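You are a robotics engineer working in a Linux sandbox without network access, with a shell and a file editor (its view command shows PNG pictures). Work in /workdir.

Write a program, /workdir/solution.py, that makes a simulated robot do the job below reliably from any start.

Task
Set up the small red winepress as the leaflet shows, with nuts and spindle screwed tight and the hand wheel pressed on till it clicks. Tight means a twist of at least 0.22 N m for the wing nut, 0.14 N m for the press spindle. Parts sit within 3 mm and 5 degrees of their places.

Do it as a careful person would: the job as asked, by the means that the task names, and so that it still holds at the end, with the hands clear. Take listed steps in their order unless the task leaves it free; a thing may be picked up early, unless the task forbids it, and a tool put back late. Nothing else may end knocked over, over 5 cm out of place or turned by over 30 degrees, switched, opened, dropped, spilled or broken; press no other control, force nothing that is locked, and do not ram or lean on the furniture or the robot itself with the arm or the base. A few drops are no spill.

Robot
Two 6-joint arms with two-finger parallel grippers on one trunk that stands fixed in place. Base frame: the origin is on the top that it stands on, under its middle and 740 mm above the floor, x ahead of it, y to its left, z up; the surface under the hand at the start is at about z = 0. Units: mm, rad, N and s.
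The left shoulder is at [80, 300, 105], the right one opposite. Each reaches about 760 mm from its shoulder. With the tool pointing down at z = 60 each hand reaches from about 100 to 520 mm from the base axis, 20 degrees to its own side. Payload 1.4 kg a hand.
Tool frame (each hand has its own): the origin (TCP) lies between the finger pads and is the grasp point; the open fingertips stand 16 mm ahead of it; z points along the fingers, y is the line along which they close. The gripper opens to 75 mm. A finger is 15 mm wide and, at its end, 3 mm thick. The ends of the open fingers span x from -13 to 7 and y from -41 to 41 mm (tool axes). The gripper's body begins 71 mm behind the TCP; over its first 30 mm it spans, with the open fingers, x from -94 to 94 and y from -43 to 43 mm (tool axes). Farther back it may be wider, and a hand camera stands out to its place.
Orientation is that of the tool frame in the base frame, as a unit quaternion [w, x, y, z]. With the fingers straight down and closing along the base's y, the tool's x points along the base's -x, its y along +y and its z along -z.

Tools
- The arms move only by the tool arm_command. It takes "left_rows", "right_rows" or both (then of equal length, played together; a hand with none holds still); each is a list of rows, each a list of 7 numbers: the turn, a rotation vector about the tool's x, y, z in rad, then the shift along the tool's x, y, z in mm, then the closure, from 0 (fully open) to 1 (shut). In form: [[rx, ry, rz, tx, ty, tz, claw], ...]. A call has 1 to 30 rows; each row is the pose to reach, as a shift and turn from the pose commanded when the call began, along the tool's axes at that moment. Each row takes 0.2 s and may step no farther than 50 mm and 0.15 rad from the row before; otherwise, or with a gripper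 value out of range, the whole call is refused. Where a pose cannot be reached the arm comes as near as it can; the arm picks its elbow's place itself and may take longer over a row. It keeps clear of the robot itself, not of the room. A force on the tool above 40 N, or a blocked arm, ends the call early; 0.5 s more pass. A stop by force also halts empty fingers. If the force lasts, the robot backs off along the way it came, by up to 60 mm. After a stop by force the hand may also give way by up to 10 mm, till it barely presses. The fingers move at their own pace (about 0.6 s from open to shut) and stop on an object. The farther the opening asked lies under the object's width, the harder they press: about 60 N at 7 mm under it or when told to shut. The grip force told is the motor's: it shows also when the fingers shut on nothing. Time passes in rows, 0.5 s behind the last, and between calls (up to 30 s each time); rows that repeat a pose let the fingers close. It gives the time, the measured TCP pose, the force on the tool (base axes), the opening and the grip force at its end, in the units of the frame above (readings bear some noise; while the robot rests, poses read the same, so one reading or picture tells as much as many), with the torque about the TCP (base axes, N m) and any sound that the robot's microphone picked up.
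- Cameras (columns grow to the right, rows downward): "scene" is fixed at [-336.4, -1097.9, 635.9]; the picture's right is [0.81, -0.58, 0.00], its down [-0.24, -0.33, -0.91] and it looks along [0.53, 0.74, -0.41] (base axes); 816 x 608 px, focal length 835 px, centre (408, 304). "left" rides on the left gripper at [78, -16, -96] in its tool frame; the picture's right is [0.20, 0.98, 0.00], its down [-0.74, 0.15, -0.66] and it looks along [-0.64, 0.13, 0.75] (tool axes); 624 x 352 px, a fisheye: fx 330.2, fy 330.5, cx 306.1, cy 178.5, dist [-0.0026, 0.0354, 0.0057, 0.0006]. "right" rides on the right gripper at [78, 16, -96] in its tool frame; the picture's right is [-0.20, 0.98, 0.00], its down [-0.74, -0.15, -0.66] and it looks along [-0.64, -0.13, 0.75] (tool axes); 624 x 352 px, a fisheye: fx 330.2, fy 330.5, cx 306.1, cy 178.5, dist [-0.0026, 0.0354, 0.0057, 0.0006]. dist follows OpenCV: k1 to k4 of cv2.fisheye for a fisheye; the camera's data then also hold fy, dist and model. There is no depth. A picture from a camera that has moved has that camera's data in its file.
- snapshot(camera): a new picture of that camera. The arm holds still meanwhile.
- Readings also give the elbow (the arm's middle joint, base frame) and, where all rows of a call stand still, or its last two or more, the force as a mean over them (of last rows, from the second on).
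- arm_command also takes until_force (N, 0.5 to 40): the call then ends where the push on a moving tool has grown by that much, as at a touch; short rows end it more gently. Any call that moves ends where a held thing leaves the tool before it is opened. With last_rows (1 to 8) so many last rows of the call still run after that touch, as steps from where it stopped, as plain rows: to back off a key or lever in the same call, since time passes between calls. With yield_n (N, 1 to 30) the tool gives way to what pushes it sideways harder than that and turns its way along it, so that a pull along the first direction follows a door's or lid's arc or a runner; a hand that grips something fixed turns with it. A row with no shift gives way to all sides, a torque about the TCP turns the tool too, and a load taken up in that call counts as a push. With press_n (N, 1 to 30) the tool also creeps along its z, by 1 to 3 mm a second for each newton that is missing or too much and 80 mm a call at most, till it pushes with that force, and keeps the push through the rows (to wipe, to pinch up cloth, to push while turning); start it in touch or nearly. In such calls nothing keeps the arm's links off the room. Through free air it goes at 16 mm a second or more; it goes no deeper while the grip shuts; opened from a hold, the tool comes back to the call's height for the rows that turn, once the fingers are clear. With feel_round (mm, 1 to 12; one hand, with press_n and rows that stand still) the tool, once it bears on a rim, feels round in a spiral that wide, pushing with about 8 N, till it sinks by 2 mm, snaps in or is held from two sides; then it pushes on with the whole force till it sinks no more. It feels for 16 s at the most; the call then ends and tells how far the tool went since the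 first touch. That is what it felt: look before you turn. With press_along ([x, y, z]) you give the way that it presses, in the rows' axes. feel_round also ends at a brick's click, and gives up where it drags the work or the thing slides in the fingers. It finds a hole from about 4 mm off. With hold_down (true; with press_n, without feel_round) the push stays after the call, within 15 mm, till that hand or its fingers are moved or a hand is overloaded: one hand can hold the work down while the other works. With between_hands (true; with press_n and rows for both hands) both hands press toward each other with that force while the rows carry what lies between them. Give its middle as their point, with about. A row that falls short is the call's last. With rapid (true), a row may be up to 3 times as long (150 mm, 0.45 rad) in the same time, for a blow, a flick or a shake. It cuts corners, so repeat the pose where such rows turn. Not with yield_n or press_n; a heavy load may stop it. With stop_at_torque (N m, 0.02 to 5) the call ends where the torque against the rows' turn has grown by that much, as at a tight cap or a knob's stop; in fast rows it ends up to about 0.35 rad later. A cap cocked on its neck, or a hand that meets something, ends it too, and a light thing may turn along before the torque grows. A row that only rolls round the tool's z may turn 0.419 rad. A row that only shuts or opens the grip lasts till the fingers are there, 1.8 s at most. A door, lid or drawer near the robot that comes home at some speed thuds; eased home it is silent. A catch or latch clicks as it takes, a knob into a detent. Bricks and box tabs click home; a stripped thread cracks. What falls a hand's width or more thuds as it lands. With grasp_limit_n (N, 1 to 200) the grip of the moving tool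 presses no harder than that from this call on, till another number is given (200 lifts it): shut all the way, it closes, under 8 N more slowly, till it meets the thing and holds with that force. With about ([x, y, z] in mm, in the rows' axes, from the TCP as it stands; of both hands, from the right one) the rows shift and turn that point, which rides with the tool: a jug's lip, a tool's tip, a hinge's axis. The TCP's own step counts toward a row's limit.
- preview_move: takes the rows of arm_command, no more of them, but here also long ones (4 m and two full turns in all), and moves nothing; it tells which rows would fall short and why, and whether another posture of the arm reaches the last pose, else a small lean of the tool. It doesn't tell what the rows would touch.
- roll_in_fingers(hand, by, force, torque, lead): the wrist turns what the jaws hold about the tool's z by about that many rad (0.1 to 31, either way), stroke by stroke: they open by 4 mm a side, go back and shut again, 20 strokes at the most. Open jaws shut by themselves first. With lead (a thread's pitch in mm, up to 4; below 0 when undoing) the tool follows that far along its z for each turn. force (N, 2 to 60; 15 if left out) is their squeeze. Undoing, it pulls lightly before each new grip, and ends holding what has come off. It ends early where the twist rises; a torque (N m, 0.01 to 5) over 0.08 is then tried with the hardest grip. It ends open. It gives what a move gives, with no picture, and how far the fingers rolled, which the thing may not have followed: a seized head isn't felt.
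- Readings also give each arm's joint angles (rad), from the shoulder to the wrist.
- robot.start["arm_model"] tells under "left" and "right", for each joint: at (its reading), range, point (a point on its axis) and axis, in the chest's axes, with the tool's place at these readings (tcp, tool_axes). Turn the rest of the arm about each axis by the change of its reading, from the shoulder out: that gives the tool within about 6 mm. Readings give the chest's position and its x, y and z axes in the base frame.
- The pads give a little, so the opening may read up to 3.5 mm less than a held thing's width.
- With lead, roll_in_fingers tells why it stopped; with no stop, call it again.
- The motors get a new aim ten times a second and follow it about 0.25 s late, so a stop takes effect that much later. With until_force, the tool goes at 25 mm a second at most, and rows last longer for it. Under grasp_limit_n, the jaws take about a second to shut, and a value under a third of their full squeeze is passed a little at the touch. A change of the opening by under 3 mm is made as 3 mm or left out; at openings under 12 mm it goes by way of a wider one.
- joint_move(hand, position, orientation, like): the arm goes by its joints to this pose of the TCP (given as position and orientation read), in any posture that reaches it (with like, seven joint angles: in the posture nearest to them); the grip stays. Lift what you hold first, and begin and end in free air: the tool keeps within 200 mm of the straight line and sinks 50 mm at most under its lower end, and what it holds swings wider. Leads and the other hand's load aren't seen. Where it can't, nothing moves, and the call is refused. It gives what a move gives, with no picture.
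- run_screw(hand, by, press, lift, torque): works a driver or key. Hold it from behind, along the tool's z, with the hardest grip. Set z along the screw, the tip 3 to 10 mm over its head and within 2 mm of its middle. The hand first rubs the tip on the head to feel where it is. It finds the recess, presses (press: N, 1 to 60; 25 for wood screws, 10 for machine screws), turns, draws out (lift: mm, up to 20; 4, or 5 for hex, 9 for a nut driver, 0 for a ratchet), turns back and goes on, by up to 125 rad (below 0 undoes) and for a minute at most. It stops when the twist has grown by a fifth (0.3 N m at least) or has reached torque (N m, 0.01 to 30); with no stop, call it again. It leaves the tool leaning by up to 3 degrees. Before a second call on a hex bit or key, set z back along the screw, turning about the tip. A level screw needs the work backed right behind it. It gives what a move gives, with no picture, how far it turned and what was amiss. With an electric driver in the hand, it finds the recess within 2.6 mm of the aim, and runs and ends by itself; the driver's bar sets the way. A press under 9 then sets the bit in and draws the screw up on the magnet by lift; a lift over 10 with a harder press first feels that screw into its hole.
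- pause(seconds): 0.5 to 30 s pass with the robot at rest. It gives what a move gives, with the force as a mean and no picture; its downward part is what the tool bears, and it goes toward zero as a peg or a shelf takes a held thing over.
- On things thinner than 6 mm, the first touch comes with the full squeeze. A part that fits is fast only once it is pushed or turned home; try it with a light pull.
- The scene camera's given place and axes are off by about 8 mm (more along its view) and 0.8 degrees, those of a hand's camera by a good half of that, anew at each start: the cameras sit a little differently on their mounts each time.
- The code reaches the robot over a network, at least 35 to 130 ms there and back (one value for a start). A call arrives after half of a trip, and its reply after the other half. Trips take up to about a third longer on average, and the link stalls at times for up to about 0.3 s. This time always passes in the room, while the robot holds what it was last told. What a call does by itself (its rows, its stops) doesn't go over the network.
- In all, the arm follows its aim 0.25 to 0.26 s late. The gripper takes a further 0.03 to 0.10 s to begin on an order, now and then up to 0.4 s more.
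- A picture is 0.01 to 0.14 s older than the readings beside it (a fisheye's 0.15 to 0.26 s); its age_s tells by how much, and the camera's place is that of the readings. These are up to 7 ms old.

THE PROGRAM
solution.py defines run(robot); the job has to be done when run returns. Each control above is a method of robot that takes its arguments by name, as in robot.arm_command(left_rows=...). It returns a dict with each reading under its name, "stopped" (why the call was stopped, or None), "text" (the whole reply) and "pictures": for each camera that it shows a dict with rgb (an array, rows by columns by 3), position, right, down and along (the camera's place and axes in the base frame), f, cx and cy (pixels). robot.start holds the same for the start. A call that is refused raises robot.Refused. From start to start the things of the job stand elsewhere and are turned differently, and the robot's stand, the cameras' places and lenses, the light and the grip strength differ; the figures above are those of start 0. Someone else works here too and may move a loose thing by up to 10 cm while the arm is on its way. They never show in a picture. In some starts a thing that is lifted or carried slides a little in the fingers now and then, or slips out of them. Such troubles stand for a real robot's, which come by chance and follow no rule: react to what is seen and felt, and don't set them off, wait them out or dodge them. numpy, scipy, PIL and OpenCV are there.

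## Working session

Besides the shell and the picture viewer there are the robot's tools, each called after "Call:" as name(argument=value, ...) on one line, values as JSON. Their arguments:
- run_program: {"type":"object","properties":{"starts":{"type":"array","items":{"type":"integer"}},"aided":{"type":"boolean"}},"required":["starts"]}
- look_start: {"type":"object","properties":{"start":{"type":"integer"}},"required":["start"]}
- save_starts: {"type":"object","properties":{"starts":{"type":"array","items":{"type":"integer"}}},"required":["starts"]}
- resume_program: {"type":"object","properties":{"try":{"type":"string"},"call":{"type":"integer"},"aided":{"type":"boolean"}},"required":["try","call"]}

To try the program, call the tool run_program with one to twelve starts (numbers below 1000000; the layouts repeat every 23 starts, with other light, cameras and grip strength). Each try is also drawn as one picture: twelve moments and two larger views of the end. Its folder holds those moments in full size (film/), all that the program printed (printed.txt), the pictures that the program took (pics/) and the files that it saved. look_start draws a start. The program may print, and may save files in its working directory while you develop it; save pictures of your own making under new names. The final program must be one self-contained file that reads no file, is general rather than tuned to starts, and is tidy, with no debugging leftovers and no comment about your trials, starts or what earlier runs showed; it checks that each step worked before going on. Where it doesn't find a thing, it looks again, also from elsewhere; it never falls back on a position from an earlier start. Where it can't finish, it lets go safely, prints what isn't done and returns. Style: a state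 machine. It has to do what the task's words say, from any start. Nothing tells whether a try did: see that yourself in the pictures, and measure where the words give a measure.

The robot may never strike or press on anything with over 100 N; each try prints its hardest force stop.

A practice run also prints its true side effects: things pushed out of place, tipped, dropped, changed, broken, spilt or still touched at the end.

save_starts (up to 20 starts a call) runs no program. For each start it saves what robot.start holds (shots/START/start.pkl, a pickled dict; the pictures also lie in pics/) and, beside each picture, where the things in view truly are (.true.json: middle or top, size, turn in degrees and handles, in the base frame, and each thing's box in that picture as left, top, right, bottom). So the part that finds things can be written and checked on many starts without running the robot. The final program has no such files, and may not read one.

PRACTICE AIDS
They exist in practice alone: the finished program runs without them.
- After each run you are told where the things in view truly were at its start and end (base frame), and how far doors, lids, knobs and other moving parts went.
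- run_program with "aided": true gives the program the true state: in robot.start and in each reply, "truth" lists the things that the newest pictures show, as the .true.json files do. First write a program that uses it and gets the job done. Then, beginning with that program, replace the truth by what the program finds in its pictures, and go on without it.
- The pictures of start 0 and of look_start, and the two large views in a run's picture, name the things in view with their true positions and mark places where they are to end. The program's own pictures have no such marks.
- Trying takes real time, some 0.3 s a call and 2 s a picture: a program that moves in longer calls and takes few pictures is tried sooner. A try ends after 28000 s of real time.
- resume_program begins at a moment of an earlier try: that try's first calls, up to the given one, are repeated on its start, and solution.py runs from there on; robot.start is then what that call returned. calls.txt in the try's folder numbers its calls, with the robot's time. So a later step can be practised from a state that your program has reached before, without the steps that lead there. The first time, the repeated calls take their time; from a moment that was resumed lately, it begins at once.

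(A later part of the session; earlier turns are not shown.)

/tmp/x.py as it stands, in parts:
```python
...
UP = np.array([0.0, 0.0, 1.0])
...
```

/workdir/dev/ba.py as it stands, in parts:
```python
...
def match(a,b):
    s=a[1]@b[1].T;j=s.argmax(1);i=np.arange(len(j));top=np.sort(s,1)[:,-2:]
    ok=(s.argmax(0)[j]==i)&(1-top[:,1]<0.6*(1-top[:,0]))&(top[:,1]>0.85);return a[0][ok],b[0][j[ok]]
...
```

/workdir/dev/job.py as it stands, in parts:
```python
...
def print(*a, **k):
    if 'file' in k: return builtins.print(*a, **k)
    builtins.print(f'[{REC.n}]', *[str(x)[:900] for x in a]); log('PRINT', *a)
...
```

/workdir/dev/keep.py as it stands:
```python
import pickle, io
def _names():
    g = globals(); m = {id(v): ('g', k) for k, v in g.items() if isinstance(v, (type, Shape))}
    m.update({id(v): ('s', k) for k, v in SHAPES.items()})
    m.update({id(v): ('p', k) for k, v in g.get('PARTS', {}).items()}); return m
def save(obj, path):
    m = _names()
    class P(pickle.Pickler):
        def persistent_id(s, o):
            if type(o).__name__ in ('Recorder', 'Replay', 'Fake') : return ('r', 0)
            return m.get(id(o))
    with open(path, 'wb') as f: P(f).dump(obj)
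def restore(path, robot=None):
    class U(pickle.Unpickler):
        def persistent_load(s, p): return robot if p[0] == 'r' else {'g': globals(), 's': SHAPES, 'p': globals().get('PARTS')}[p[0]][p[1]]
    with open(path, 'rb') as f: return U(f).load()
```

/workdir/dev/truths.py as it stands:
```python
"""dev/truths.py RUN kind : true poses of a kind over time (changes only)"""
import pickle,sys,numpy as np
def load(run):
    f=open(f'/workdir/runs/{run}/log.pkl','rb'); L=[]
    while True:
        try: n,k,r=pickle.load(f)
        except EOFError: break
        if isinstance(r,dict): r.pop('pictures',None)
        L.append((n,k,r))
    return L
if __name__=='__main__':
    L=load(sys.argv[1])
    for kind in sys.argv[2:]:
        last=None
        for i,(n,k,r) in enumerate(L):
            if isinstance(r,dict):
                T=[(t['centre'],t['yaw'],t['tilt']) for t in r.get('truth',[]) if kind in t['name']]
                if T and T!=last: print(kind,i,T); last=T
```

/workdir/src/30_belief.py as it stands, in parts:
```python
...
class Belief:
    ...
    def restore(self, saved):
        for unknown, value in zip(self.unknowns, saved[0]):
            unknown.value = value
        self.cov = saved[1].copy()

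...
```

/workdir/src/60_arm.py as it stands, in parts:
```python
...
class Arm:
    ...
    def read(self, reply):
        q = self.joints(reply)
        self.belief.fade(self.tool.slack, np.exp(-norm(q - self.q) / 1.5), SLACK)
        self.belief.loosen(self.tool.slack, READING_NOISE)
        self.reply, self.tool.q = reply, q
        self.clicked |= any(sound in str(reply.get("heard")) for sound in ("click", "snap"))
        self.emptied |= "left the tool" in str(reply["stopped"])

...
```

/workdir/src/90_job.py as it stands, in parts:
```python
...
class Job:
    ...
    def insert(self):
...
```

```bash
cd /workdir; cat > dev/lab.py <<'EOF'
import sys,re
for run in sys.argv[1:]:
    print('==',run)
    on=False; last=None; n=0
    for l in open(f'runs/{run}/dev.txt'):
        l=l.rstrip()
        m=re.match(r'\[(\d+)\]\s+(.*)',l)
        if not m: continue
        c,s=m.groups()
        if s.startswith('PRINT'):
            if 'dropped on' in s: on=True; print(f'[{c}] DROP'); n=0; continue
            print(f'  [{c}]',s[6:110]); 
            if 'GAVE UP' in s: on=False
        elif s.startswith('ADVANCE'): 
            if on: print(f'  [{c}] ok')
            on=False
        elif on:
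            n+=1 if s.startswith(('leads','plan','accepted')) else 0
            if s.startswith('leads'):
                if n>9: continue
                s=re.sub(r' cpu \d+','',s); s=s.replace('.0','').replace('leads ','L ').replace('. ',' ').replace('.]',']'); s=re.sub(r'\s+',' ',s)
                p=s.split('|'); print(f'  [{c}]','|'.join(p[:2])[:130])
            elif s.startswith('accepted'): print(f'  [{c}]',re.sub(r'\s+',' ',s)[:90])
            elif s.startswith('plan'): print(f'  [{c}]',re.sub(r'seat \(.*\)','',s))
            elif s.startswith('took'): print(f'  [{c}]',s[:40])
EOF
python3 dev/lab.py 025_start105 025_start106 025_start113
```

```text
== 025_start105
[68] DROP
  [75] ok
[86] DROP
  [97] L ring pics 3 true [([499, 473, 11], 0)] | flat q0.78 [492 478 11] t0
  [106] L ring pics 3 true [([499, 473, 11], 0)] | flat q0.72 [492 478 11] t0
  [106] accepted ring [492.43 478.19 11. ] z axis [0. 0. 1.]
  [106] plan ring left cost 2.3 w 18.6 pitch 25 spot False  pinch z 15 to tilt False
  [120] took True left open 18.5 w 18.6 pitch 25
  [141] ok
[175] DROP
  [187] L parcel pics 3 true [([478, 259, 18], 0)] | free q14 [473 263 16] t1 
  [195] L parcel pics 3 true [([478, 259, 18], 0)] | flat q0.93 [472 263 18] t0
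  [195] accepted parcel [472.42 262.9 18. ] z axis [0. 0. 1.]
  [195] plan parcel left cost 2.5 w 58 pitch 5 spot False  pinch z 23 to tilt False
  [205] took True left open 57.5 w 58 pitch 5 gr
  [223] ok
[238] DROP
  [248] L stave pics 3 true [([442, 497, 6], 90)] | flat q0.67 [435 502 6] t90 
  [257] L stave pics 3 true [([442, 497, 6], 90)] | flat q0.73 [434 501 6] t90
  [257] accepted stave [434.01 500.99 6. ] z axis [ 0.99 -0.12 0. ]
  [257] plan stave left cost 1.5 w 26 pitch 35 spot False  pinch z 78 to tilt False
  [269] took True left open 25.2 w 26 pitch 35 g
  [283] ok
[317] DROP
  [329] L stave pics 3 true [] | flat q0.30 [197 475 6] t90
  [330] L stave pics 0 true [] |
  [386] L stave pics 18 true [] | flat q0.40 [485 745 6] t90 
  [393] L stave pics 3 true [] | free q0.36 [466 739 16] t90 
  [395] L stave pics 0 true [] |
  [402] L stave pics 3 true [] | flat q0.26 [217 743 6] t90
  [404] L stave pics 0 true [] |
  [404] plan stave left cost 1.9 w 12 pitch 40 spot False  pinch z 78 to tilt False
  [416] took True left open 11.0 w 12 pitch 40 g
  [430] ok
[466] DROP
  [476] L stave pics 3 true [([402, 443, 21], 102)] | free q0.53 [424 530 16] t81 
  [484] L stave pics 3 true [([402, 443, 21], 102)] | free q0.37 [422 530 15] t81
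  [486] L stave pics 0 true [([402, 443, 21], 102)] |
  [543] L stave pics 18 true [([402, 443, 21], 102)] | flat q0.42 [198 278 6] t90 
  [544] L stave pics 0 true [([402, 443, 21], 102)] |
  [552] L stave pics 3 true [([402, 443, 21], 102)] | flat q0.25 [220 745 6] t90 
  [554] L stave pics 0 true [([402, 443, 21], 102)] |
  [555] L stave pics 0 true [([402, 443, 21], 102)] |
  [555] plan stave left cost 2.9 w 12 pitch 40 spot False  pinch z 78 to tilt False
  [566] took True left open 11.0 w 12 pitch 40 g
  [589] ok
  [595] DRAG: the left arm is held back
  [602] DRAG: the left arm is held back
  [608] DRAG: the left arm is held back
  [614] DRAG: the left arm is held back
  [620] DRAG: the left arm is held back
  [620] GAVE UP stave
  [965] GAVE UP stave
[1003] DROP
  [1015] L hoop pics 3 true [([565, 529, 9], 0)] | flat q0.91 [559 535 9] t0
  [1023] L hoop pics 3 true [([565, 529, 9], 0)] | flat q0.80 [558 535 8] t0
  [1023] accepted hoop [558.24 535.45 8.5 ] z axis [0. 0. 1.]
  [1023] plan hoop left cost 2.2 w 15 pitch 30 spot False  pinch z 14 to tilt False
  [1037] took True left open 14.5 w 15 pitch 30 g
  [1050] ok
[1065] DROP
  [1076] L plunger pics 3 true [([517, 57, 45], 26)] | free q0.52 [513 61 44] t32
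  [1084] L plunger pics 3 true [([517, 57, 45], 26)] | free q0.75 [513 61 45] t26
  [1084] accepted plunger [512.85 60.78 44.98] z axis [-0.44 0.03 0.9 ]
  [1084] plan plunger left cost 1.6 w 27.8 pitch 25 spot False  pinch z 57 to tilt False
  [1098] took True left open 27.0 w 27.8 pitch 25
  [1112] ok
[1128] DROP
  [1140] L yoke pics 3 true [([211, 435, 7], 0)] | flat q1.11 [205 438 7] t0 
  [1141] L yoke pics 0 true [([211, 435, 7], 0)] |
  [1142] L yoke pics 0 true [([211, 435, 7], 0)] |
  [1198] L yoke pics 18 true [([211, 435, 7], 0)] | flat q0.95 [205 438 7] t0 
  [1199] L yoke pics 0 true [([211, 435, 7], 0)] |
  [1200] L yoke pics 0 true [([211, 435, 7], 0)] |
  [1201] L yoke pics 0 true [([211, 435, 7], 0)] |
  [1209] L yoke pics 3 true [([211, 435, 7], 0)] |
  [1220] L yoke pics 3 true [([211, 435, 7], 0)] | flat q1.10 [205 438 7] t0 
  [1376] GAVE UP yoke
  [1378] left ['yoke', 'nut', 'spindle', 'wheel']
  [1378] calls 1378 t 3626 real 4997 cpu 1066
== 025_start106
[57] DROP
  [67] L beaker pics 3 true [([441, 140, 24], 12)] | flat q0.63 [443 142 20] t0
  [76] L beaker pics 3 true [([441, 140, 24], 12)] | free q0.98 [439 142 24] t11
  [76] accepted beaker [439.49 141.74 23.99] z axis [0.19 0. 0.98]
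  [76] plan beaker left cost 1.2 w 53 pitch 25 spot False  pinch z 28 to tilt False
  [88] took True left open 52.4 w 53 pitch 25 g
  [119] ok
[163] DROP
  [173] L ring pics 3 true [([526, 427, 20], 9)] |
  [230] L ring pics 18 true [([526, 427, 20], 9)] | free q0.57 [705 14 69] t43 
  [238] L ring pics 3 true [([526, 427, 20], 9)] |
  [246] L ring pics 3 true [([526, 427, 20], 9)] |
  [254] L ring pics 3 true [([526, 427, 20], 9)] |
  [310] L ring pics 18 true [([526, 427, 20], 9)] | free q0.37 [529 428 29] t6 
  [318] L ring pics 3 true [([526, 427, 20], 9)] |
  [327] L ring pics 3 true [([526, 427, 20], 9)] | free q0.54 [694 8 66] t48
  [327] accepted ring [694.13 8.26 65.75] z axis [ 0.74 -0.01 0.67]
  [327] The ring seems to be out of reach.
  [427] accepted ring [710.66 16.04 76.69] z axis [-0.25 -0.97 0.07]
  [427] The ring seems to be out of reach.
  [428] GAVE UP ring
  [430] left ['ring', 'parcel', 'stave', 'hoop', 'plunger', 'yoke', 'nut', 'spindle', 'wheel']
  [430] calls 430 t 1094 real 1580 cpu 249
== 025_start113
[80] DROP
  [91] L beaker pics 3 true [([405, -347, 27], 25)] | free q0.73 [ 397 -348 28] t22 
  [93] L beaker pics 0 true [([405, -347, 27], 25)] |
  [101] L beaker pics 3 true [([405, -347, 27], 25)] | free q11 [ 397 -348 27] t24
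  [101] accepted beaker [ 396.72 -347.7 27.09] z axis [0.39 0.14 0.91]
  [101] plan beaker right cost 1.3 w 53 pitch 25 spot False  pinch z 28 to tilt False
  [114] took True right open 51.7 w 53 pitch 25 
  [142] ok
[157] DROP
  [168] L ring pics 3 true [([175, -46, 15], 4)] | free q0.94 [165 -47 15] t4
  [170] L ring pics 0 true [([175, -46, 15], 4)] |
  [227] L ring pics 18 true [([175, -46, 15], 4)] | free q0.79 [165 -47 14] t4
  [228] L ring pics 0 true [([175, -46, 15], 4)] |
  [235] L ring pics 3 true [([175, -46, 15], 4)] | free q0.95 [165 -47 15] t4
  [237] L ring pics 0 true [([175, -46, 15], 4)] |
  [294] L ring pics 18 true [([175, -46, 15], 4)] | free q0.79 [165 -47 14] t4 
  [295] L ring pics 0 true [([175, -46, 15], 4)] |
  [296] L ring pics 0 true [([175, -46, 15], 4)] |
  [364] GAVE UP ring
  [365] left ['ring', 'parcel', 'stave', 'hoop', 'plunger', 'yoke', 'nut', 'spindle', 'wheel']
  [365] calls 365 t 931 real 1418 cpu 242
```

```bash
cd /workdir; python3 dev/lab.py 025_start107 025_start108 025_start109 | grep -v "pics 0" | cut -c1-140 | grep -v "took True" | sed -n '22,200p'
```

```text
  [471] L stave pics 3 true [([321, 563, 32], 90)] | free q0.64 [371 414 13] t91 
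  [480] L stave pics 3 true [([321, 563, 32], 90)] | free q0.34 [369 407 7] t89
  [488] L stave pics 3 true [([321, 563, 32], 90)] | free q0.32 [235 642 14] t90
  [545] L stave pics 18 true [([321, 563, 32], 90)] | free q0.59 [331 561 31] t87 
  [552] L stave pics 3 true [([321, 563, 32], 90)] | free q0.63 [331 561 32] t91 
  [552] accepted stave [330.69 561.41 32.38] z axis [ 0.25 -0.97 -0.02]
  [552] plan stave left cost 1.6 w 26 pitch 40 spot False  pinch z 78 to tilt False
  [580] ok
[620] DROP
  [631] L stave pics 3 true [([379, 392, 45], 0)] | free q0.40 [367 442 4] t84 
  [640] L stave pics 3 true [([379, 392, 45], 0)] | free q0.40 [370 433 7] t91 
  [698] L stave pics 18 true [([379, 392, 45], 0)] | flat q0.39 [209 389 6] t90 
  [707] L stave pics 3 true [([379, 392, 45], 0)] |
  [709] plan stave left cost 3.2 w 12 pitch 20 spot False  pinch z 78 to tilt False
  [735] ok
[776] DROP
  [787] L stave pics 3 true [([379, 392, 45], 0), ([274, 427, 6], 90)] | flat q0.71 [279 425 6] t90 
  [795] L stave pics 2 true [([379, 392, 45], 0), ([274, 427, 6], 90)] | free q0.41 [363 394 13] t83 
  [851] L stave pics 18 true [([379, 392, 45], 0), ([274, 427, 6], 90)] | flat q0.59 [279 425 6] t90 
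  [859] L stave pics 3 true [([379, 392, 45], 0), ([274, 427, 6], 90)] | free q0.29 [375 742 2] t89
  [869] L stave pics 3 true [([379, 392, 45], 0), ([274, 427, 6], 90)] |
  [869] plan stave left cost 2.6 w 12 pitch 40 spot False  pinch z 78 to tilt False
  [914] ok
  [1132] The stave seems to be out of reach.
  [1149] The stave seems to be out of reach.
  [1250] GAVE UP stave
  [1456] DRAG: the left arm is held back
  [1458] GAVE UP stave
[1471] DROP
  [1482] L hoop pics 3 true [([539, 664, 9], 0)] | flat q0.72 [549 658 8] t0
  [1490] L hoop pics 3 true [([539, 664, 9], 0)] | flat q0.97 [550 657 8] t0
  [1490] accepted hoop [549.81 657.1 8.5 ] z axis [0. 0. 1.]
  [1490] plan hoop left cost 2.5 w 15 pitch 35 spot False  pinch z 14 to tilt False
  [1516] ok
[1531] DROP
  [1541] L plunger pics 3 true [([420, 5, 46], 33)] | free q0.37 [414 0 47] t33
  [1550] L plunger pics 3 true [([420, 5, 46], 33)] | free q0.61 [418 0 46] t33
  [1550] accepted plunger [417.54 0.4 46. ] z axis [0.05 0.54 0.84]
  [1550] plan plunger left cost 1.3 w 27.8 pitch 30 spot False  pinch z 57 to tilt False
  [1577] ok
[1614] DROP
  [1625] L yoke pics 3 true [([244, 118, 14], 0)] | free q0.96 [243 116 14] t1 
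  [1685] SWEEP: the right arm stopped short: out of reach
  [1694] L yoke pics 3 true [([244, 118, 14], 0)] | free q0.97 [243 116 14] t1 
  [1754] L yoke pics 18 true [([244, 118, 14], 0)] | free q0.92 [244 117 15] t1 
  [1763] L yoke pics 3 true [([244, 118, 14], 0)] | free q0.30 [ 752 -224 9] t31 
  [1772] accepted yoke [ 749.76 -202.73 13.9 ] z axis [ 1. -0.02 0. ]
  [1774] left ['yoke', 'nut', 'spindle', 'wheel']
  [1774] calls 1774 t 4494 real 5635 cpu 1149
== 025_start108
[78] DROP
  [89] L beaker pics 3 true [([324, -474, 25], 88)] | flat q0.62 [ 321 -476 26] t88 
  [97] L beaker pics 3 true [([324, -474, 25], 88)] | flat q0.55 [ 321 -476 26] t88
  [97] accepted beaker [ 320.6 -476.18 26.26] z axis [ 0.41 -0.91 0.03]
  [97] plan beaker right cost 0.5 w 53 pitch 85 spot True  pinch z 28 to tilt 88
  [126] L beaker pics 3 true [([427, -17, 25], 88)] | flat q0.62 [423 -16 26] t88
  [135] L beaker pics 3 true [([427, -17, 25], 88)] | free q0.58 [424 -17 28] t84
  [135] accepted beaker [423.51 -16.51 27.76] z axis [-0.74 0.66 0.11]
  [135] plan beaker right cost 3.5 w 53 pitch 35 spot False  pinch z 28 to tilt False
  [152] L beaker pics 3 true [([427, -17, 25], 88)] | flat q0.30 [401 3 26] t88 
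  [252] accepted beaker [401.64 3.9 26.26] z axis [ 0.74 -0.67 0.03]
  [252] plan beaker left cost 0.6 w 53 pitch 100 spot True  pinch z 28 to tilt 88
  [289] accepted beaker [404.17 58.02 26.26] z axis [-0.57 0.82 0.03]
  [289] plan beaker left cost 1.3 w 53 pitch -55 spot True  pinch z 28 to tilt 88
  [307] GAVE UP beaker
[320] DROP
  [332] L ring pics 3 true [([515, 213, 11], 0)] | flat q0.97 [511 215 11] t0
  [341] L ring pics 3 true [([515, 213, 11], 0)] | flat q14 [511 216 11] t0
  [341] accepted ring [511.47 215.67 11. ] z axis [0. 0. 1.]
  [341] plan ring left cost 2.3 w 18.6 pitch 30 spot False  pinch z 15 to tilt False
  [364] ok
[376] DROP
  [386] L parcel pics 3 true [([335, -320, 18], 0)] | free q1.35 [ 331 -320 16] t1 
  [446] L parcel pics 18 true [([335, -320, 18], 0)] | flat q1.47 [ 331 -321 18] t0 
  [457] L parcel pics 3 true [([335, -320, 18], 0)] | free q1.35 [ 331 -320 16] t0 
  [592] GAVE UP parcel
[605] DROP
  [615] L stave pics 3 true [([355, 266, 6], 90)] | flat q0.71 [351 269 6] t90 
  [623] L stave pics 3 true [([355, 266, 6], 90)] | flat q0.80 [350 269 6] t90 
  [623] accepted stave [350.37 268.56 6. ] z axis [ 0.99 -0.11 0. ]
  [623] plan stave right cost 1.4 w 26 pitch 30 spot False  pinch z 78 to tilt False
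  [675] ok
[707] DROP
  [718] L stave pics 3 true [([300, 211, 60], 30)] | free q0.60 [175 242 7] t89 
  [727] L stave pics 3 true [([300, 211, 60], 30)] | free q0.39 [139 224 17] t87
  [784] L stave pics 18 true [([300, 211, 60], 30)] | flat q0.48 [149 398 6] t90 
  [788] plan stave right cost 6.0 w 12 pitch 45 spot False  pinch z 78 to tilt False
  [808] accepted rack [248.48 240.7 12.85] z axis [0. 0. 1.]
  [808] plan stave left cost 0.9 w 26 pitch 15 spot True  pinch z 78 to tilt 0
  [827] plan stave right cost 1.9 w 12 pitch 20 spot False  pinch z 78 to tilt False
  [856] ok
[1081] DROP
  [1092] L stave pics 3 true [([169, 121, 21], 81)] |
  [1149] L stave pics 18 true [([169, 121, 21], 81)] | flat q0.46 [150 397 6] t90 
  [1153] plan stave left cost 2.2 w 12 pitch 50 spot False  pinch z 78 to tilt False
  [1163] took False left open 27.1 w 12 pitch 50 
  [1173] L stave pics 3 true [([169, 121, 21], 81), ([285, 241, 51], 0), ([290, 229, 71], 0)] |
  [1229] L stave pics 18 true [([169, 121, 21], 81), ([285, 241, 51], 0), ([290, 229, 71], 0)] | free q0.42 [549 207 13] t89 
  [1255] plan stave left cost 3.0 w 12 pitch 60 spot False  pinch z 78 to tilt False
  [1333] plan stave left cost 3.4 w 12 pitch 65 spot False  pinch z 78 to tilt False
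  [1342] took False left open 27.1 w 12 pitch 65 
  [1439] plan stave right cost 4.2 w 26 pitch 50 spot False  pinch z 78 to tilt False
  [1452] took False right open 40.7 w 26 pitch 50
  [1533] plan stave left cost 3.6 w 12 pitch 45 spot False  pinch z 78 to tilt False
  [1542] took False left open 27.1 w 12 pitch 45 
  [1543] GAVE UP stave
  [1675] left ['stave', 'hoop', 'plunger', 'yoke', 'nut', 'spindle', 'wheel']
  [1675] calls 1675 t 4262 real 5500 cpu 1154
== 025_start109
[57] DROP
  [119] L beaker pics 18 true [([175, -190, 20], 0)] | flat q0.74 [ 169 -195 20] t0 
  [127] L beaker pics 3 true [([175, -190, 20], 0)] | free q0.59 [ 300 -577 28] t161
  [127] accepted beaker [ 299.96 -577.12 28.38] z axis [-0.3 -0.11 -0.95]
  [127] plan beaker right cost 0.5 w 53 pitch -130 spot True  pinch z 28 to tilt 88
  [141] L beaker pics 3 true [([175, -190, 20], 0)] | free q0.46 [ 294 -578 29] t161
  [149] L beaker pics 3 true [([175, -190, 20], 0)] | free q0.53 [ 296 -580 30] t162
  [149] accepted beaker [ 295.65 -580.29 29.99] z axis [ 0.25 0.19 -0.95]
  [149] plan beaker right cost 0.8 w 53 pitch 135 spot True  pinch z 28 to tilt 88
  [162] took False right open 68.4 w 53 pitch 13
  [180] accepted beaker [ 294.09 -582.49 28.91] z axis [-0.3 -0.06 -0.95]
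  [180] plan beaker right cost 0.9 w 53 pitch -120 spot True  pinch z 28 to tilt 88
  [192] took False right open 68.4 w 53 pitch -1
  [362] accepted beaker [ 733.13 -380.55 25.18] z axis [ 0.86 -0.02 0.5 ]
  [362] plan beaker right cost 2.4 w 53 pitch 115 spot True  pinch z 28 to tilt 88
  [364] FETCH: the right arm stopped short: out of reach
  [366] plan beaker right cost 2.8 w 53 pitch 115 spot True  pinch z 28 to tilt 88
  [370] GAVE UP beaker
[405] DROP
  [416] L ring pics 3 true [([450, 153, 11], 0)] | flat q0.99 [449 145 11] t0
  [426] L ring pics 3 true [([450, 153, 11], 0)] | flat q13 [449 146 11] t0
  [426] accepted ring [449.05 145.63 11. ] z axis [0. 0. 1.]
  [426] plan ring left cost 2.4 w 18.6 pitch 30 spot False  pinch z 15 to tilt False
  [449] ok
[465] DROP
  [475] L parcel pics 3 true [([304, -374, 18], 0)] | flat q0.84 [ 296 -382 18] t0 
  [535] L parcel pics 18 true [([304, -374, 18], 0)] | flat q0.85 [ 167 -194 18] t0 
  [545] L parcel pics 3 true [([304, -374, 18], 0)] | free q0.53 [328 391 37] t80 
  [545] accepted parcel [327.62 391.27 36.84] z axis [ 0.98 -0. 0.18]
  [545] plan parcel left cost 4.0 w 58 pitch 65 spot False  pinch z 23 to tilt False
  [567] accepted parcel [326.36 373.52 31.8 ] z axis [0.97 0. 0.25]
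  [567] plan parcel left cost 4.1 w 58 pitch 65 spot False  pinch z 23 to tilt False
  [577] took False left open 73.1 w 58 pitch 65 
  [594] accepted parcel [327.43 415.95 33.65] z axis [0.97 0.01 0.25]
  [594] plan parcel left cost 4.8 w 58 pitch 70 spot False  pinch z 23 to tilt False
  [604] took False left open 73.1 w 58 pitch 70 
  [621] accepted parcel [332.56 290.35 24.16] z axis [1. 0. 0.06]
  [621] plan parcel left cost 5.3 w 58 pitch 70 spot False  pinch z 23 to tilt False
  [652] accepted parcel [332.19 407.97 30.79] z axis [ 1. -0. 0.08]
  [652] plan parcel left cost 7.0 w 58 pitch 70 spot False  pinch z 23 to tilt False
  [662] took False left open 73.1 w 58 pitch 70 
  [679] accepted parcel [331.54 238.88 31.33] z axis [-1. 0.02 -0.02]
  [703] accepted parcel [635.64 120.09 29.71] z axis [-0.02 -0.93 0.37]
  [703] GAVE UP parcel
[720] DROP
  [731] L stave pics 3 true [([343, 51, 6], 90)] | flat q0.59 [342 44 6] t90 
  [740] L stave pics 3 true [([343, 51, 6], 90)] | flat q0.80 [342 44 6] t90 
  [740] accepted stave [342.57 45.27 6. ] z axis [-0.55 -0.84 0. ]
  [740] plan stave left cost 1.6 w 12 pitch 30 spot False  pinch z 78 to tilt False
  [761] ok
[815] DROP
  [826] L stave pics 3 true [([266, 96, 21], 80)] | free q0.55 [266 92 21] t81 
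  [834] L stave pics 3 true [([266, 96, 21], 80)] | free q0.57 [265 96 15] t89 
  [834] accepted stave [264.56 95.67 14.92] z axis [-0.76 -0.65 0.02]
  [834] plan stave right cost 5.0 w 12 pitch 40 spot False  pinch z 78 to tilt False
  [864] ok
[923] DROP
  [933] L stave pics 3 true [([378, 180, 6], 90)] | flat q0.73 [379 174 6] t90 
  [941] L stave pics 3 true [([378, 180, 6], 90)] | flat q0.67 [379 175 6] t90 
  [941] accepted stave [379.08 174.7 6. ] z axis [ 0.93 -0.37 0. ]
  [941] plan stave left cost 2.5 w 12 pitch -40 spot True  pinch z 15 to tilt 0
  [952] L stave pics 3 true [([266, 96, 21], 80)] | flat q0.34 [277 106 13] t90 
  [963] L stave pics 3 true [([266, 96, 21], 80)] | free q0.72 [252 80 25] t80 
  [963] accepted stave [251.94 80.49 24.79] z axis [-0.74 -0.64 0.17]
  [963] plan stave left cost 2.8 w 12 pitch 50 spot False  pinch z 78 to tilt False
  [1057] ok
  [1421] SWEEP: the left arm stopped short: out of reach
  [1643] GAVE UP stave
[1656] DROP
  [1667] L hoop pics 3 true [([521, 263, 9], 0)] | flat q0.86 [525 255 9] t0
```

```bash
cd /workdir; cat dev/d2.py | head -40; ls runs | tr '\n' ' '
```

```text
import sys,glob,os,re,numpy as np; sys.path.insert(0,'/workdir/dev')
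from truths import load
np.set_printoptions(precision=0,suppress=True)
for run in sys.argv[1:]:
    d='/workdir/runs/'+run
    if not os.path.exists(d+'/dev.txt'): continue
    txt=open(d+'/dev.txt').read(); lines=txt.split('\n')
    ev=[int(m.group(1)) for m in re.finditer(r'\[(\d+)\] PRINT (?:STOPPED.*left the|.*dropped on purpose)',txt)]
    if not ev: continue
    L=load(run)
    for n in ev:
        num=lambda l:int(l[1:l.index(']')])
        st=[l for l in lines if re.match(r'\[\d+\] (INSERT|FETCH|SET_DOWN|TIGHTEN) ',l) and num(l)<=n][-1]
        kind=st.split()[2]
        r=L[n][2]; hand='left' if 'left_rows' in L[n][1] else 'right'
        g=[i for i in range(n,0,-1) if L[i][1].get('grasp_limit_n') is not None][0]
        after=[[t['centre']+[t['tilt']] for t in L[i][2].get('truth') or [] if kind in t['name'].split()[-1]] for i in range(n,min(n+25,len(L))) if isinstance(L[i][2],dict)]
        after=[a for a in after if a][-1:] 
        if after and kind=='stave': after=[[a for a in after[0] if a[3]>5]]
        print(run,n,kind,st.split()[1],'grasp call',g,'t since',round(r['t']-L[g][2]['t'],1),'from',np.array(L[g][2][hand+'_position']),'at',np.array(r[hand+'_position']),(r['stopped'] or '')[:20],len(L[n][1][hand+'_rows']),after)
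002_start1 004_start1 005_start1 006_start10 006_start3 007_start0 007_start13 007_start2 007_start21 007_start6 008_start1 008_start10 008_start13 008_start14 008_start21 008_start40 009_start1 009_start21 009_start40 010_start21 011_start21 012_start21 013_start21 014_start10 014_start15 014_start2 014_start21 014_start40 014_start6 015_start0 015_start2 015_start21 015_start6 016_start21 017_start2 017_start21 017_start6 018_start0 018_start1 018_start13 018_start21 018_start3 018_start5 018_start7 018_start9 019_start10 019_start11 019_start12 019_start14 019_start2 019_start4 019_start6 019_start8 020_start10 020_start11 020_start12 020_start14 020_start15 020_start16 020_start17 020_start2 020_start4 020_start5 020_start6 020_start8 021_start10 021_start11 021_start12 021_start14 021_start15 021_start16 021_start17 021_start2 021_start4 021_start5 021_start6 021_start8 022_start10 022_start11 022_start14 022_start18 022_start19 022_start20 022_start22 022_start5 022_start6 023_start6 024_start101 024_start102 024_start103 024_start104 025_start105 025_start106 025_start107 025_start108 025_start109 025_start110 025_start111 025_start112 025_start113 025_start114 
```

```bash
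cd /workdir; python3 dev/lab.py 025_start110 025_start111 025_start112 025_start114 | grep -v "pics 0" | cut -c1-130 | grep -v "took True" | grep -v -E "ring|hoop" | grep -v "pics 18" | head -190
```

```text
== 025_start110
[57] DROP
  [68] L beaker pics 3 true [([217, -356, 20], 0)] | flat q0.91 [ 219 -359 20] t0 
  [137] L beaker pics 3 true [([217, -356, 20], 0)] | flat q0.30 [ 322 -566 20] t180
  [148] L beaker pics 3 true [([217, -356, 20], 0)] | flat q0.91 [ 219 -359 20] t0 
  [312] GAVE UP beaker
[324] DROP
  [368] ok
[379] DROP
  [390] L parcel pics 3 true [([553, -378, 18], 0)] | free q1.22 [ 557 -380 17] t0 
  [399] L parcel pics 3 true [([553, -378, 18], 0)] | free q11 [ 557 -380 17] t1
  [399] accepted parcel [ 556.82 -379.97 16.6 ] z axis [0. 0.01 1. ]
  [399] plan parcel right cost 2.5 w 58 pitch 25 spot False  pinch z 23 to tilt False
  [435] ok
[448] DROP
  [460] L stave pics 3 true [([330, 88, 14], 79)] | flat q0.30 [337 98 6] t90 
  [468] L stave pics 3 true [([330, 88, 14], 79)] | free q0.80 [332 87 14] t102 
  [468] accepted stave [331.63 86.71 14.42] z axis [ 0.05 0.98 -0.2 ]
  [468] plan stave right cost 1.5 w 26 pitch 35 spot False  pinch z 78 to tilt False
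  [519] ok
[558] DROP
  [569] L stave pics 3 true [([181, 167, 28], 110)] |
  [636] L stave pics 3 true [([181, 167, 28], 110)] | free q0.30 [ 499 -471 2] t91
  [636] plan stave right cost 4.5 w 12 pitch 45 spot False  pinch z 78 to tilt False
  [659] plan stave right cost 1.8 w 12 pitch 20 spot False  pinch z 78 to tilt False
  [687] ok
  [1027] GAVE UP stave
  [1227] GAVE UP stave
  [1518] GAVE UP stave
  [1764] GAVE UP stave
  [1928] calls 1928 t 4678 real 5435 cpu 981
== 025_start111
[57] DROP
  [68] L beaker pics 3 true [([269, -357, 20], 0)] | flat q0.96 [ 288 -356 20] t0
  [136] L beaker pics 3 true [([269, -357, 20], 0)] | free q0.46 [ 330 -617 30] t161
  [146] L beaker pics 3 true [([269, -357, 20], 0)] |
  [155] L beaker pics 3 true [([269, -357, 20], 0)] | flat q0.93 [ 288 -356 20] t0
  [223] accepted beaker [ 329.83 -616.55 30.09] z axis [ 0.23 -0.22 -0.95]
  [336] GAVE UP beaker
[349] DROP
  [353] SEARCH: the left arm stopped short: out of reach
  [394] ok
[408] DROP
  [418] L parcel pics 3 true [([491, -248, 32], 1), ([491, -248, 18], 0)] | flat q18 [ 284 -358 18] t0 
  [428] L parcel pics 3 true [([491, -248, 32], 1), ([491, -248, 18], 0)] | flat q0.65 [534 -81 18] t0 
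  [428] accepted parcel [533.69 -80.84 18. ] z axis [0. 0. 1.]
  [428] plan parcel right cost 2.7 w 58 pitch 25 spot False  pinch z 23 to tilt False
  [451] ok
[463] DROP
  [475] L stave pics 3 true [([412, 88, 6], 90)] | flat q0.92 [423 94 6] t90 
  [483] L stave pics 3 true [([412, 88, 6], 90)] | flat q0.87 [423 94 6] t90 
  [483] accepted stave [423.08 94.24 6. ] z axis [1. 0.04 0. ]
  [483] plan stave left cost 1.9 w 12 pitch 35 spot False  pinch z 78 to tilt False
  [507] ok
[550] DROP
  [562] L stave pics 3 true [([298, 67, 13], 90)] | flat q0.76 [309 70 13] t90 
  [571] L stave pics 3 true [([298, 67, 13], 90)] | flat q0.55 [310 70 13] t90 
  [571] accepted stave [309.54 69.65 13. ] z axis [0.8 0.59 0. ]
  [571] plan stave left cost 0.6 w 12 pitch 20 spot True  pinch z 78 to tilt 0
  [589] plan stave right cost 1.8 w 12 pitch 25 spot False  pinch z 78 to tilt False
  [622] ok
[661] DROP
  [672] L stave pics 3 true [([513, 175, 6], 90)] | flat q0.67 [525 183 6] t90 
  [682] L stave pics 3 true [([513, 175, 6], 90)] | flat q0.80 [523 182 6] t90 
  [682] accepted stave [523.24 182.2 6. ] z axis [0.98 0.19 0. ]
  [682] plan stave right cost 1.9 w 26 pitch 50 spot False  pinch z 78 to tilt False
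  [696] took False right open 40.6 w 26 pitch 50
  [707] L rack pics 3 true [] | flat q0.61 [333 207 48] t0 
  [716] L rack pics 3 true [] |
  [726] L rack pics 3 true [] |
  [791] L rack pics 3 true [] |
  [811] plan stave left cost 4.3 w 12 pitch 60 spot False  pinch z 78 to tilt False
  [833] plan stave right cost 1.3 w 26 pitch 25 spot False  pinch z 78 to tilt False
  [862] ok
  [1378] GAVE UP stave
  [1687] GAVE UP stave
[1698] DROP
  [1771] ok
  [1773] FINISH: the left arm is held back
  [1773] left ['plunger', 'yoke', 'nut', 'spindle', 'wheel']
  [1773] calls 1773 t 4426 real 5410 cpu 967
== 025_start112
[57] DROP
  [129] L beaker pics 3 true [([264, -299, 25], 88)] |
  [273] accepted beaker [162.27 306.16 26.26] z axis [-1. 0.01 0.03]
  [273] The beaker seems to be out of reach.
  [274] GAVE UP beaker
[287] DROP
  [330] ok
[342] DROP
  [352] L parcel pics 3 true [([274, -396, 29], 90)] | free q0.97 [ 254 -398 28] t89 
  [423] L parcel pics 3 true [([274, -396, 29], 90)] | free q14 [ 254 -398 28] t89 
  [432] accepted parcel [ 289.54 -395.75 27. ] z axis [-1. -0.05 0.05]
  [432] plan parcel right cost 5.6 w 58 pitch -35 spot False  pinch z 23 to tilt False
  [517] accepted parcel [390.19 -72.84 27.38] z axis [0.98 0.02 0.19]
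  [517] plan parcel right cost 4.9 w 58 pitch 70 spot False  pinch z 23 to tilt False
  [527] took False right open 73.4 w 58 pitch 70
  [529] STOPPED 529 arm_command stopped in row 8 (right hand): the arm was blocked (upper arm on something outsi
  [529] SEARCH: the right arm stopped short: stopped in row 8 (right hand): the arm was blocked (upper arm on so
  [554] accepted parcel [ 391.03 -101.86 32.83] z axis [ 0.98 -0.01 0.2 ]
  [554] plan parcel right cost 5.9 w 58 pitch 70 spot False  pinch z 23 to tilt False
  [560] GAVE UP parcel
[573] DROP
  [584] L stave pics 3 true [([398, 30, 6], 90)] | flat q0.80 [378 31 6] t90 
  [594] L stave pics 3 true [([398, 30, 6], 90)] | flat q0.82 [378 31 6] t90 
  [594] accepted stave [378. 30.51 6. ] z axis [0.88 0.48 0. ]
  [594] plan stave left cost 1.3 w 12 pitch 25 spot False  pinch z 78 to tilt False
  [618] ok
[691] DROP
  [702] L stave pics 3 true [([165, 84, 6], 90)] | flat q0.75 [146 82 6] t90 
  [766] plan stave right cost 5.2 w 12 pitch 45 spot False  pinch z 78 to tilt False
  [788] plan stave right cost 1.9 w 12 pitch 20 spot False  pinch z 78 to tilt False
  [825] ok
[860] DROP
  [870] L stave pics 3 true [([218, 142, 6], 90), ([164, 84, 6], 90)] | flat q0.85 [143 82 6] t90 
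  [934] plan stave left cost 2.8 w 12 pitch 25 spot False  pinch z 78 to tilt False
  [959] ok
  [1188] GAVE UP stave
  [1400] GAVE UP stave
  [1610] calls 1610 t 3994 real 5507 cpu 1288
== 025_start114
[57] DROP
  [69] L beaker pics 3 true [([331, -443, 25], 88)] | flat q0.34 [ 330 -440 26] t88 
  [78] L beaker pics 3 true [([331, -443, 25], 88)] | flat q0.59 [ 332 -445 26] t88
  [78] accepted beaker [ 331.86 -444.89 26.26] z axis [ 0.38 -0.92 0.03]
  [96] L beaker pics 3 true [([362, -468, 25], 88)] | flat q0.59 [ 362 -471 26] t88 
  [104] L beaker pics 3 true [([362, -468, 25], 88)] | flat q0.60 [ 363 -471 26] t88
  [104] accepted beaker [ 362.89 -470.54 26.26] z axis [ 0.69 -0.72 0.03]
  [104] plan beaker right cost 0.9 w 53 pitch 95 spot True  pinch z 28 to tilt 88
  [129] L beaker pics 3 true [([223, -349, 25], 88)] | flat q0.44 [ 234 -427 26] t88 
  [197] accepted beaker [ 306.57 -568.8 27.97] z axis [ 0.19 -0.26 -0.95]
  [222] accepted beaker [ 376.17 -578.15 36.31] z axis [ 0.4 0.71 -0.58]
  [222] plan beaker right cost 0.6 w 53 pitch -95 spot True  pinch z 28 to tilt 88
  [310] GAVE UP beaker
[324] DROP
  [369] ok
[384] DROP
  [395] L parcel pics 3 true [([415, -267, 18], 0)] | free q12 [ 417 -267 16] t1 
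  [403] L parcel pics 3 true [([415, -267, 18], 0)] | flat q0.80 [ 416 -268 18] t0
  [403] accepted parcel [ 416.22 -267.59 18. ] z axis [0. 0. 1.]
  [403] plan parcel right cost 2.8 w 58 pitch 20 spot False  pinch z 23 to tilt False
  [428] ok
[443] DROP
  [455] L stave pics 3 true [([250, 209, 62], 36)] | free q0.54 [229 265 2] t90 
  [518] plan stave left cost 1.5 w 12 pitch 30 spot False  pinch z 78 to tilt False
  [545] ok
  [786] FETCH: the left arm is held back
  [789] FETCH: the left arm is held back
  [796] GAVE UP stave
[927] DROP
  [937] L stave pics 3 true [([228, 211, 62], 35), ([272, 142, 6], 90)] | flat q0.73 [273 143 6] t90 
  [946] L stave pics 3 true [([228, 211, 62], 35), ([272, 142, 6], 90)] | flat q0.62 [273 143 6] t90 
  [946] accepted stave [274.3 143.22 6. ] z axis [-0.84 -0.54 0. ]
  [946] plan stave left cost 2.8 w 12 pitch 50 spot False  pinch z 78 to tilt False
  [1012] plan stave right cost 2.9 w 12 pitch 55 spot False  pinch z 78 to tilt False
  [1098] plan stave left cost 3.7 w 12 pitch 60 spot False  pinch z 78 to tilt False
  [1102] FETCH: the left arm stopped short: out of reach
  [1103] RECOVER: the left arm stopped short: out of reach
  [1104] RECOVER: the left arm stopped short: out of reach
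  [1105] RECOVER: the left arm stopped short: out of reach
  [1105] GAVE UP stave
  [1338] FETCH: the right arm is held back
  [1711] calls 1711 t 4347 real 5510 cpu 1182
```

```bash
cd /workdir; export OMP_NUM_THREADS=1 OPENBLAS_NUM_THREADS=1; timeout 550 python3 dev/d2.py $(ls runs | grep -E "^0(1[4-9]|2[0-3])_") 2>&1 | cut -c1-220; echo; for r in $(ls runs | grep -E "^0(1[4-9]|2[0-3])_"); do echo -n "$r:$(grep -c 'took True' runs/$r/dev.txt)/$(grep -c 'left the' runs/$r/dev.txt) "; done
```

```text
021_start10 341 hoop INSERT grasp call 338 t since 6.5 from [568. 259.  24.] at [524. 237. 265.] stopped in row 8 (le 27 [[[354.0, -110.0, 159.0, 0]]]
021_start10 1361 spindle INSERT grasp call 831 t since 1686.9 from [ 555. -283.   18.] at [338. -86. 281.] stopped in row 8 (ri 20 []
021_start15 1169 wheel INSERT grasp call 1166 t since 5.4 from [427.  60.  16.] at [422.  40. 165.] stopped in row 6 (le 20 []
021_start8 366 stave INSERT grasp call 345 t since 66.5 from [303. 290.  87.] at [ 330. -128.  166.] stopped in row 7 (le 18 [[]]
022_start10 922 wheel INSERT grasp call 919 t since 4.4 from [ 255. -466.   16.] at [ 349. -427.  125.] stopped in row 6 (ri 30 []
022_start10 945 wheel INSERT grasp call 942 t since 4.6 from [ 305. -452.   19.] at [ 388. -377.  134.] stopped in row 6 (ri 21 []
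022_start14 807 nut INSERT grasp call 799 t since 20.9 from [273. -76.  22.] at [338. 336. 200.] stopped in row 12 (l 20 [[[353.0, 330.0, 198.0, 0], [353.0, 150.0, 191.0, 0]]]
022_start19 101 parcel INSERT grasp call 98 t since 6.4 from [ 488. -251.   26.] at [ 431. -233.  182.] stopped in row 6 (ri 14 [[[483.0, -244.0, 18.0, 0]]]
022_start20 390 yoke INSERT grasp call 387 t since 5.8 from [313.  84.  30.] at [302.  86. 141.] stopped in row 4 (ri 24 [[[292.0, 67.0, 22.0, 0]]]
022_start22 897 nut TIGHTEN grasp call 887 t since 14.0 from [352. -26. 207.] at [332. -13. 207.] stopped in row 3 (ri 3 [[[353.0, -200.0, 191.0, 0], [353.0, -20.0, 191.0, 0]]]
022_start5 205 stave INSERT grasp call 202 t since 7.1 from [277. 141.  93.] at [386.  -8. 220.] stopped in row 8 (ri 23 [[[337.0, -30.0, 14.0, 85]]]

014_start10:0/0 014_start15:0/0 014_start2:0/0 014_start21:0/0 014_start40:0/0 014_start6:0/0 015_start0:0/0 015_start2:0/0 015_start21:0/2 015_start6:0/0 016_start21:0/0 017_start2:/ 017_start21:/ 017_start6:/ 018_start0:0/2 018_start1:0/0 018_start13:0/0 018_start21:0/0 018_start3:0/0 018_start5:0/0 018_start7:0/2 018_start9:0/2 019_start10:10/2 019_start11:2/0 019_start12:10/0 019_start14:14/0 019_start2:11/0 019_start4:12/0 019_start6:16/0 019_start8:12/0 020_start10:0/0 020_start11:0/0 020_start12:0/0 020_start14:0/0 020_start15:0/0 020_start16:0/0 020_start17:0/0 020_start2:0/0 020_start4:0/0 020_start5:0/0 020_start6:0/0 020_start8:0/0 021_start10:20/6 021_start11:0/0 021_start12:19/0 021_start14:0/0 021_start15:22/3 021_start16:20/0 021_start17:18/0 021_start2:20/0 021_start4:21/0 021_start5:11/0 021_start6:0/0 021_start8:20/3 022_start10:21/6 022_start11:19/0 022_start14:20/3 022_start18:18/0 022_start19:21/3 022_start20:19/3 022_start22:18/3 022_start5:11/3 022_start6:17/0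 023_start6:/ grep: runs/017_start2/dev.txt: No such file or directory
grep: runs/017_start2/dev.txt: No such file or directory
grep: runs/017_start21/dev.txt: No such file or directory
grep: runs/017_start21/dev.txt: No such file or directory
grep: runs/017_start6/dev.txt: No such file or directory
grep: runs/017_start6/dev.txt: No such file or directory
grep: runs/023_start6/dev.txt: No such file or directory
grep: runs/023_start6/dev.txt: No such file or directory
```

```bash
cd /workdir; cat dev/l3.py dev/labload.py; ls runs/025_start107/ld | head -30; python3 - <<'EOF'
import sys; sys.path.insert(0,'dev')
from truths import load
L=load('025_start108')
for i in range(716,719):
    r=L[i][2]
    if isinstance(r,dict) and r.get('truth'):
        for t in r['truth']:
            if 'stave' in t['name'] and t.get('tilt',0)>5: print(t)
EOF
```

```text
# the integrated search on the drop lab's data
exec(open('/workdir/dev/labload.py').read())
class A:
    def __init__(s,p,arm): s.p=p; s.arm=arm
def prepare(sc,p):
    n=len(sc.belief.unknowns); saved=sc.belief.save()
    fr=Frame(sc.belief,None,sc.belief.add(p.eye.pose,[1.5,1.5,1.5,.006,.006,.006])); old=p.eye; p.eye=fr
    sc.fit(lambda reach: sc.sightings([p],sc.parts(),reach),COARSE_TO_FINE)
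    into,known=inv(fr.pose),[t for t in sc.things if t.known]
    outlines=[s.edges for s in sc.sightings([p],known,1) if s.edges.count]
    balls=np.concatenate([a.balls()[:2 if norm(a.eye.pose[:3,3]-fr.pose[:3,3])<350 else None] for a in sc.arms])
    p.blot(outlines,apply(into,balls[:,:3]),balls[:,3])
    p.screens=[(apply(into,t.middle),t.shape.radius,apply(into@t.pose,t.shape.triangles)) for t in known]
    p.eye=types.SimpleNamespace(pose=fr.pose,local=old.local); sc.belief.drop_after(n); sc.belief.restore(saved)
if __name__=='__main__':
  for f in [f for pat in sys.argv[1:] for f in cases(pat)]:
    job,thing,at,pics,truths=case(f); sc=job.scene; t0=time.time()
    if not pics: continue
    for p in pics: prepare(sc,p)
    L=sc.leads(thing,pics,[at[:2]+[[-200],[200]]])
    print(name(f),thing.kind,[(t['centre'],t['tilt']) for t in true_of(f,thing,truths,job)],f'{time.time()-t0:.0f}s',' | '.join(f'{"free" if g.free else "flat"} q{g.quality:.2f} {g.middle.round()} t{angle_between(g.pose[:3, 2], UP)/DEG:.0f}' for g in L[:3]),flush=True)
exec(open('/workdir/dev/load.py').read())
import os,re
def mkpic(t):
    rgb,pose,local,opening,wood,focal,centre,lens=t
    return Picture(dict(rgb=rgb,f=focal[0],fy=focal[1],cx=centre[0],cy=centre[1],dist=lens[:-1][::-1]),types.SimpleNamespace(pose=pose,local=types.SimpleNamespace(value=local)),opening,wood)
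def cases(pat='024_*'):
    return sorted(glob.glob(f'/workdir/runs/{pat}/ck/*.pkl'))
def case(f):
    job,k,at,pics,truths=restore(f); thing=job.scene.things[k]
    return job,thing,at,[mkpic(p) for p in pics],truths
def name(f): return f.split('start')[1].replace('/ck/','_')[:-4]
def true_of(f,thing,truths,job):
    """the true entries of this kind that no known thing accounts for"""
    sc=job.scene; out=[]
    for tr in truths[::-1]:
        for t in tr:
            if thing.kind==t['name'].split()[-1] and not any(o.known and o.kind==thing.kind and norm(o.middle-t['centre'])<22 for o in sc.things) and not any(norm(np.array(t['centre'])-u['centre'])<3 for u in out): out.append(t)
    return out
0069.jpg
0069.pkl
0071.pkl
0072.pkl
0129.pkl
0130.pkl
0131.pkl
0138.pkl
0147.jpg
0147.pkl
0156.jpg
0156.pkl
0157.pkl
0158.pkl
0215.pkl
0216.pkl
0217.pkl
0218.pkl
0226.pkl
0236.jpg
0236.pkl
0237.pkl
0238.pkl
0295.pkl
0296.pkl
0297.pkl
0305.jpg
0305.pkl
0313.pkl
0341.jpg
{'name': 'oak stave', 'centre': [355.0, 266.0, 6.0], 'size': [12.0, 26.0, 90.0], 'yaw': 173.0, 'tilt': 90, 'foot_top_z': [0.0, 12.0]}
{'name': 'oak stave', 'centre': [287.0, 235.0, 51.0], 'size': [12.0, 26.0, 90.0], 'yaw': -65.0, 'tilt': 7, 'foot_top_z': [6.0, 97.0]}
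{'name': 'oak stave', 'centre': [300.0, 211.0, 60.0], 'size': [12.0, 26.0, 90.0], 'yaw': -65.0, 'tilt': 30, 'foot_top_z': [18.0, 103.0]}
{'name': 'oak stave', 'centre': [355.0, 266.0, 6.0], 'size': [12.0, 26.0, 90.0], 'yaw': 173.0, 'tilt': 90, 'foot_top_z': [0.0, 12.0]}
{'name': 'oak stave', 'centre': [287.0, 235.0, 51.0], 'size': [12.0, 26.0, 90.0], 'yaw': -65.0, 'tilt': 7, 'foot_top_z': [6.0, 97.0]}
{'name': 'oak stave', 'centre': [300.0, 211.0, 60.0], 'size': [12.0, 26.0, 90.0], 'yaw': -65.0, 'tilt': 30, 'foot_top_z': [18.0, 103.0]}
{'name': 'oak stave', 'centre': [355.0, 266.0, 6.0], 'size': [12.0, 26.0, 90.0], 'yaw': 173.0, 'tilt': 90, 'foot_top_z': [0.0, 12.0]}
{'name': 'oak stave', 'centre': [287.0, 235.0, 51.0], 'size': [12.0, 26.0, 90.0], 'yaw': -65.0, 'tilt': 7, 'foot_top_z': [6.0, 97.0]}
{'name': 'oak stave', 'centre': [300.0, 211.0, 60.0], 'size': [12.0, 26.0, 90.0], 'yaw': -65.0, 'tilt': 30, 'foot_top_z': [18.0, 103.0]}
```

```bash
cd /workdir; mkdir -p v; python3 - <<'EOF'
import cv2,numpy as np,pickle,glob
exec(open('/workdir/dev/load.py').read())
rows=[]
for f in ['107/ld/0631','108/ld/0718','110/ld/0569','114/ld/0455']:
    s,k,areas,pics,truths=restore('/workdir/runs/025_start'+f+'.pkl')
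    rows.append(np.hstack([p[0][...,::-1] for p in pics]))
cv2.imwrite('v/a.png',np.vstack(rows))
EOF
```

```text
(no output)
```

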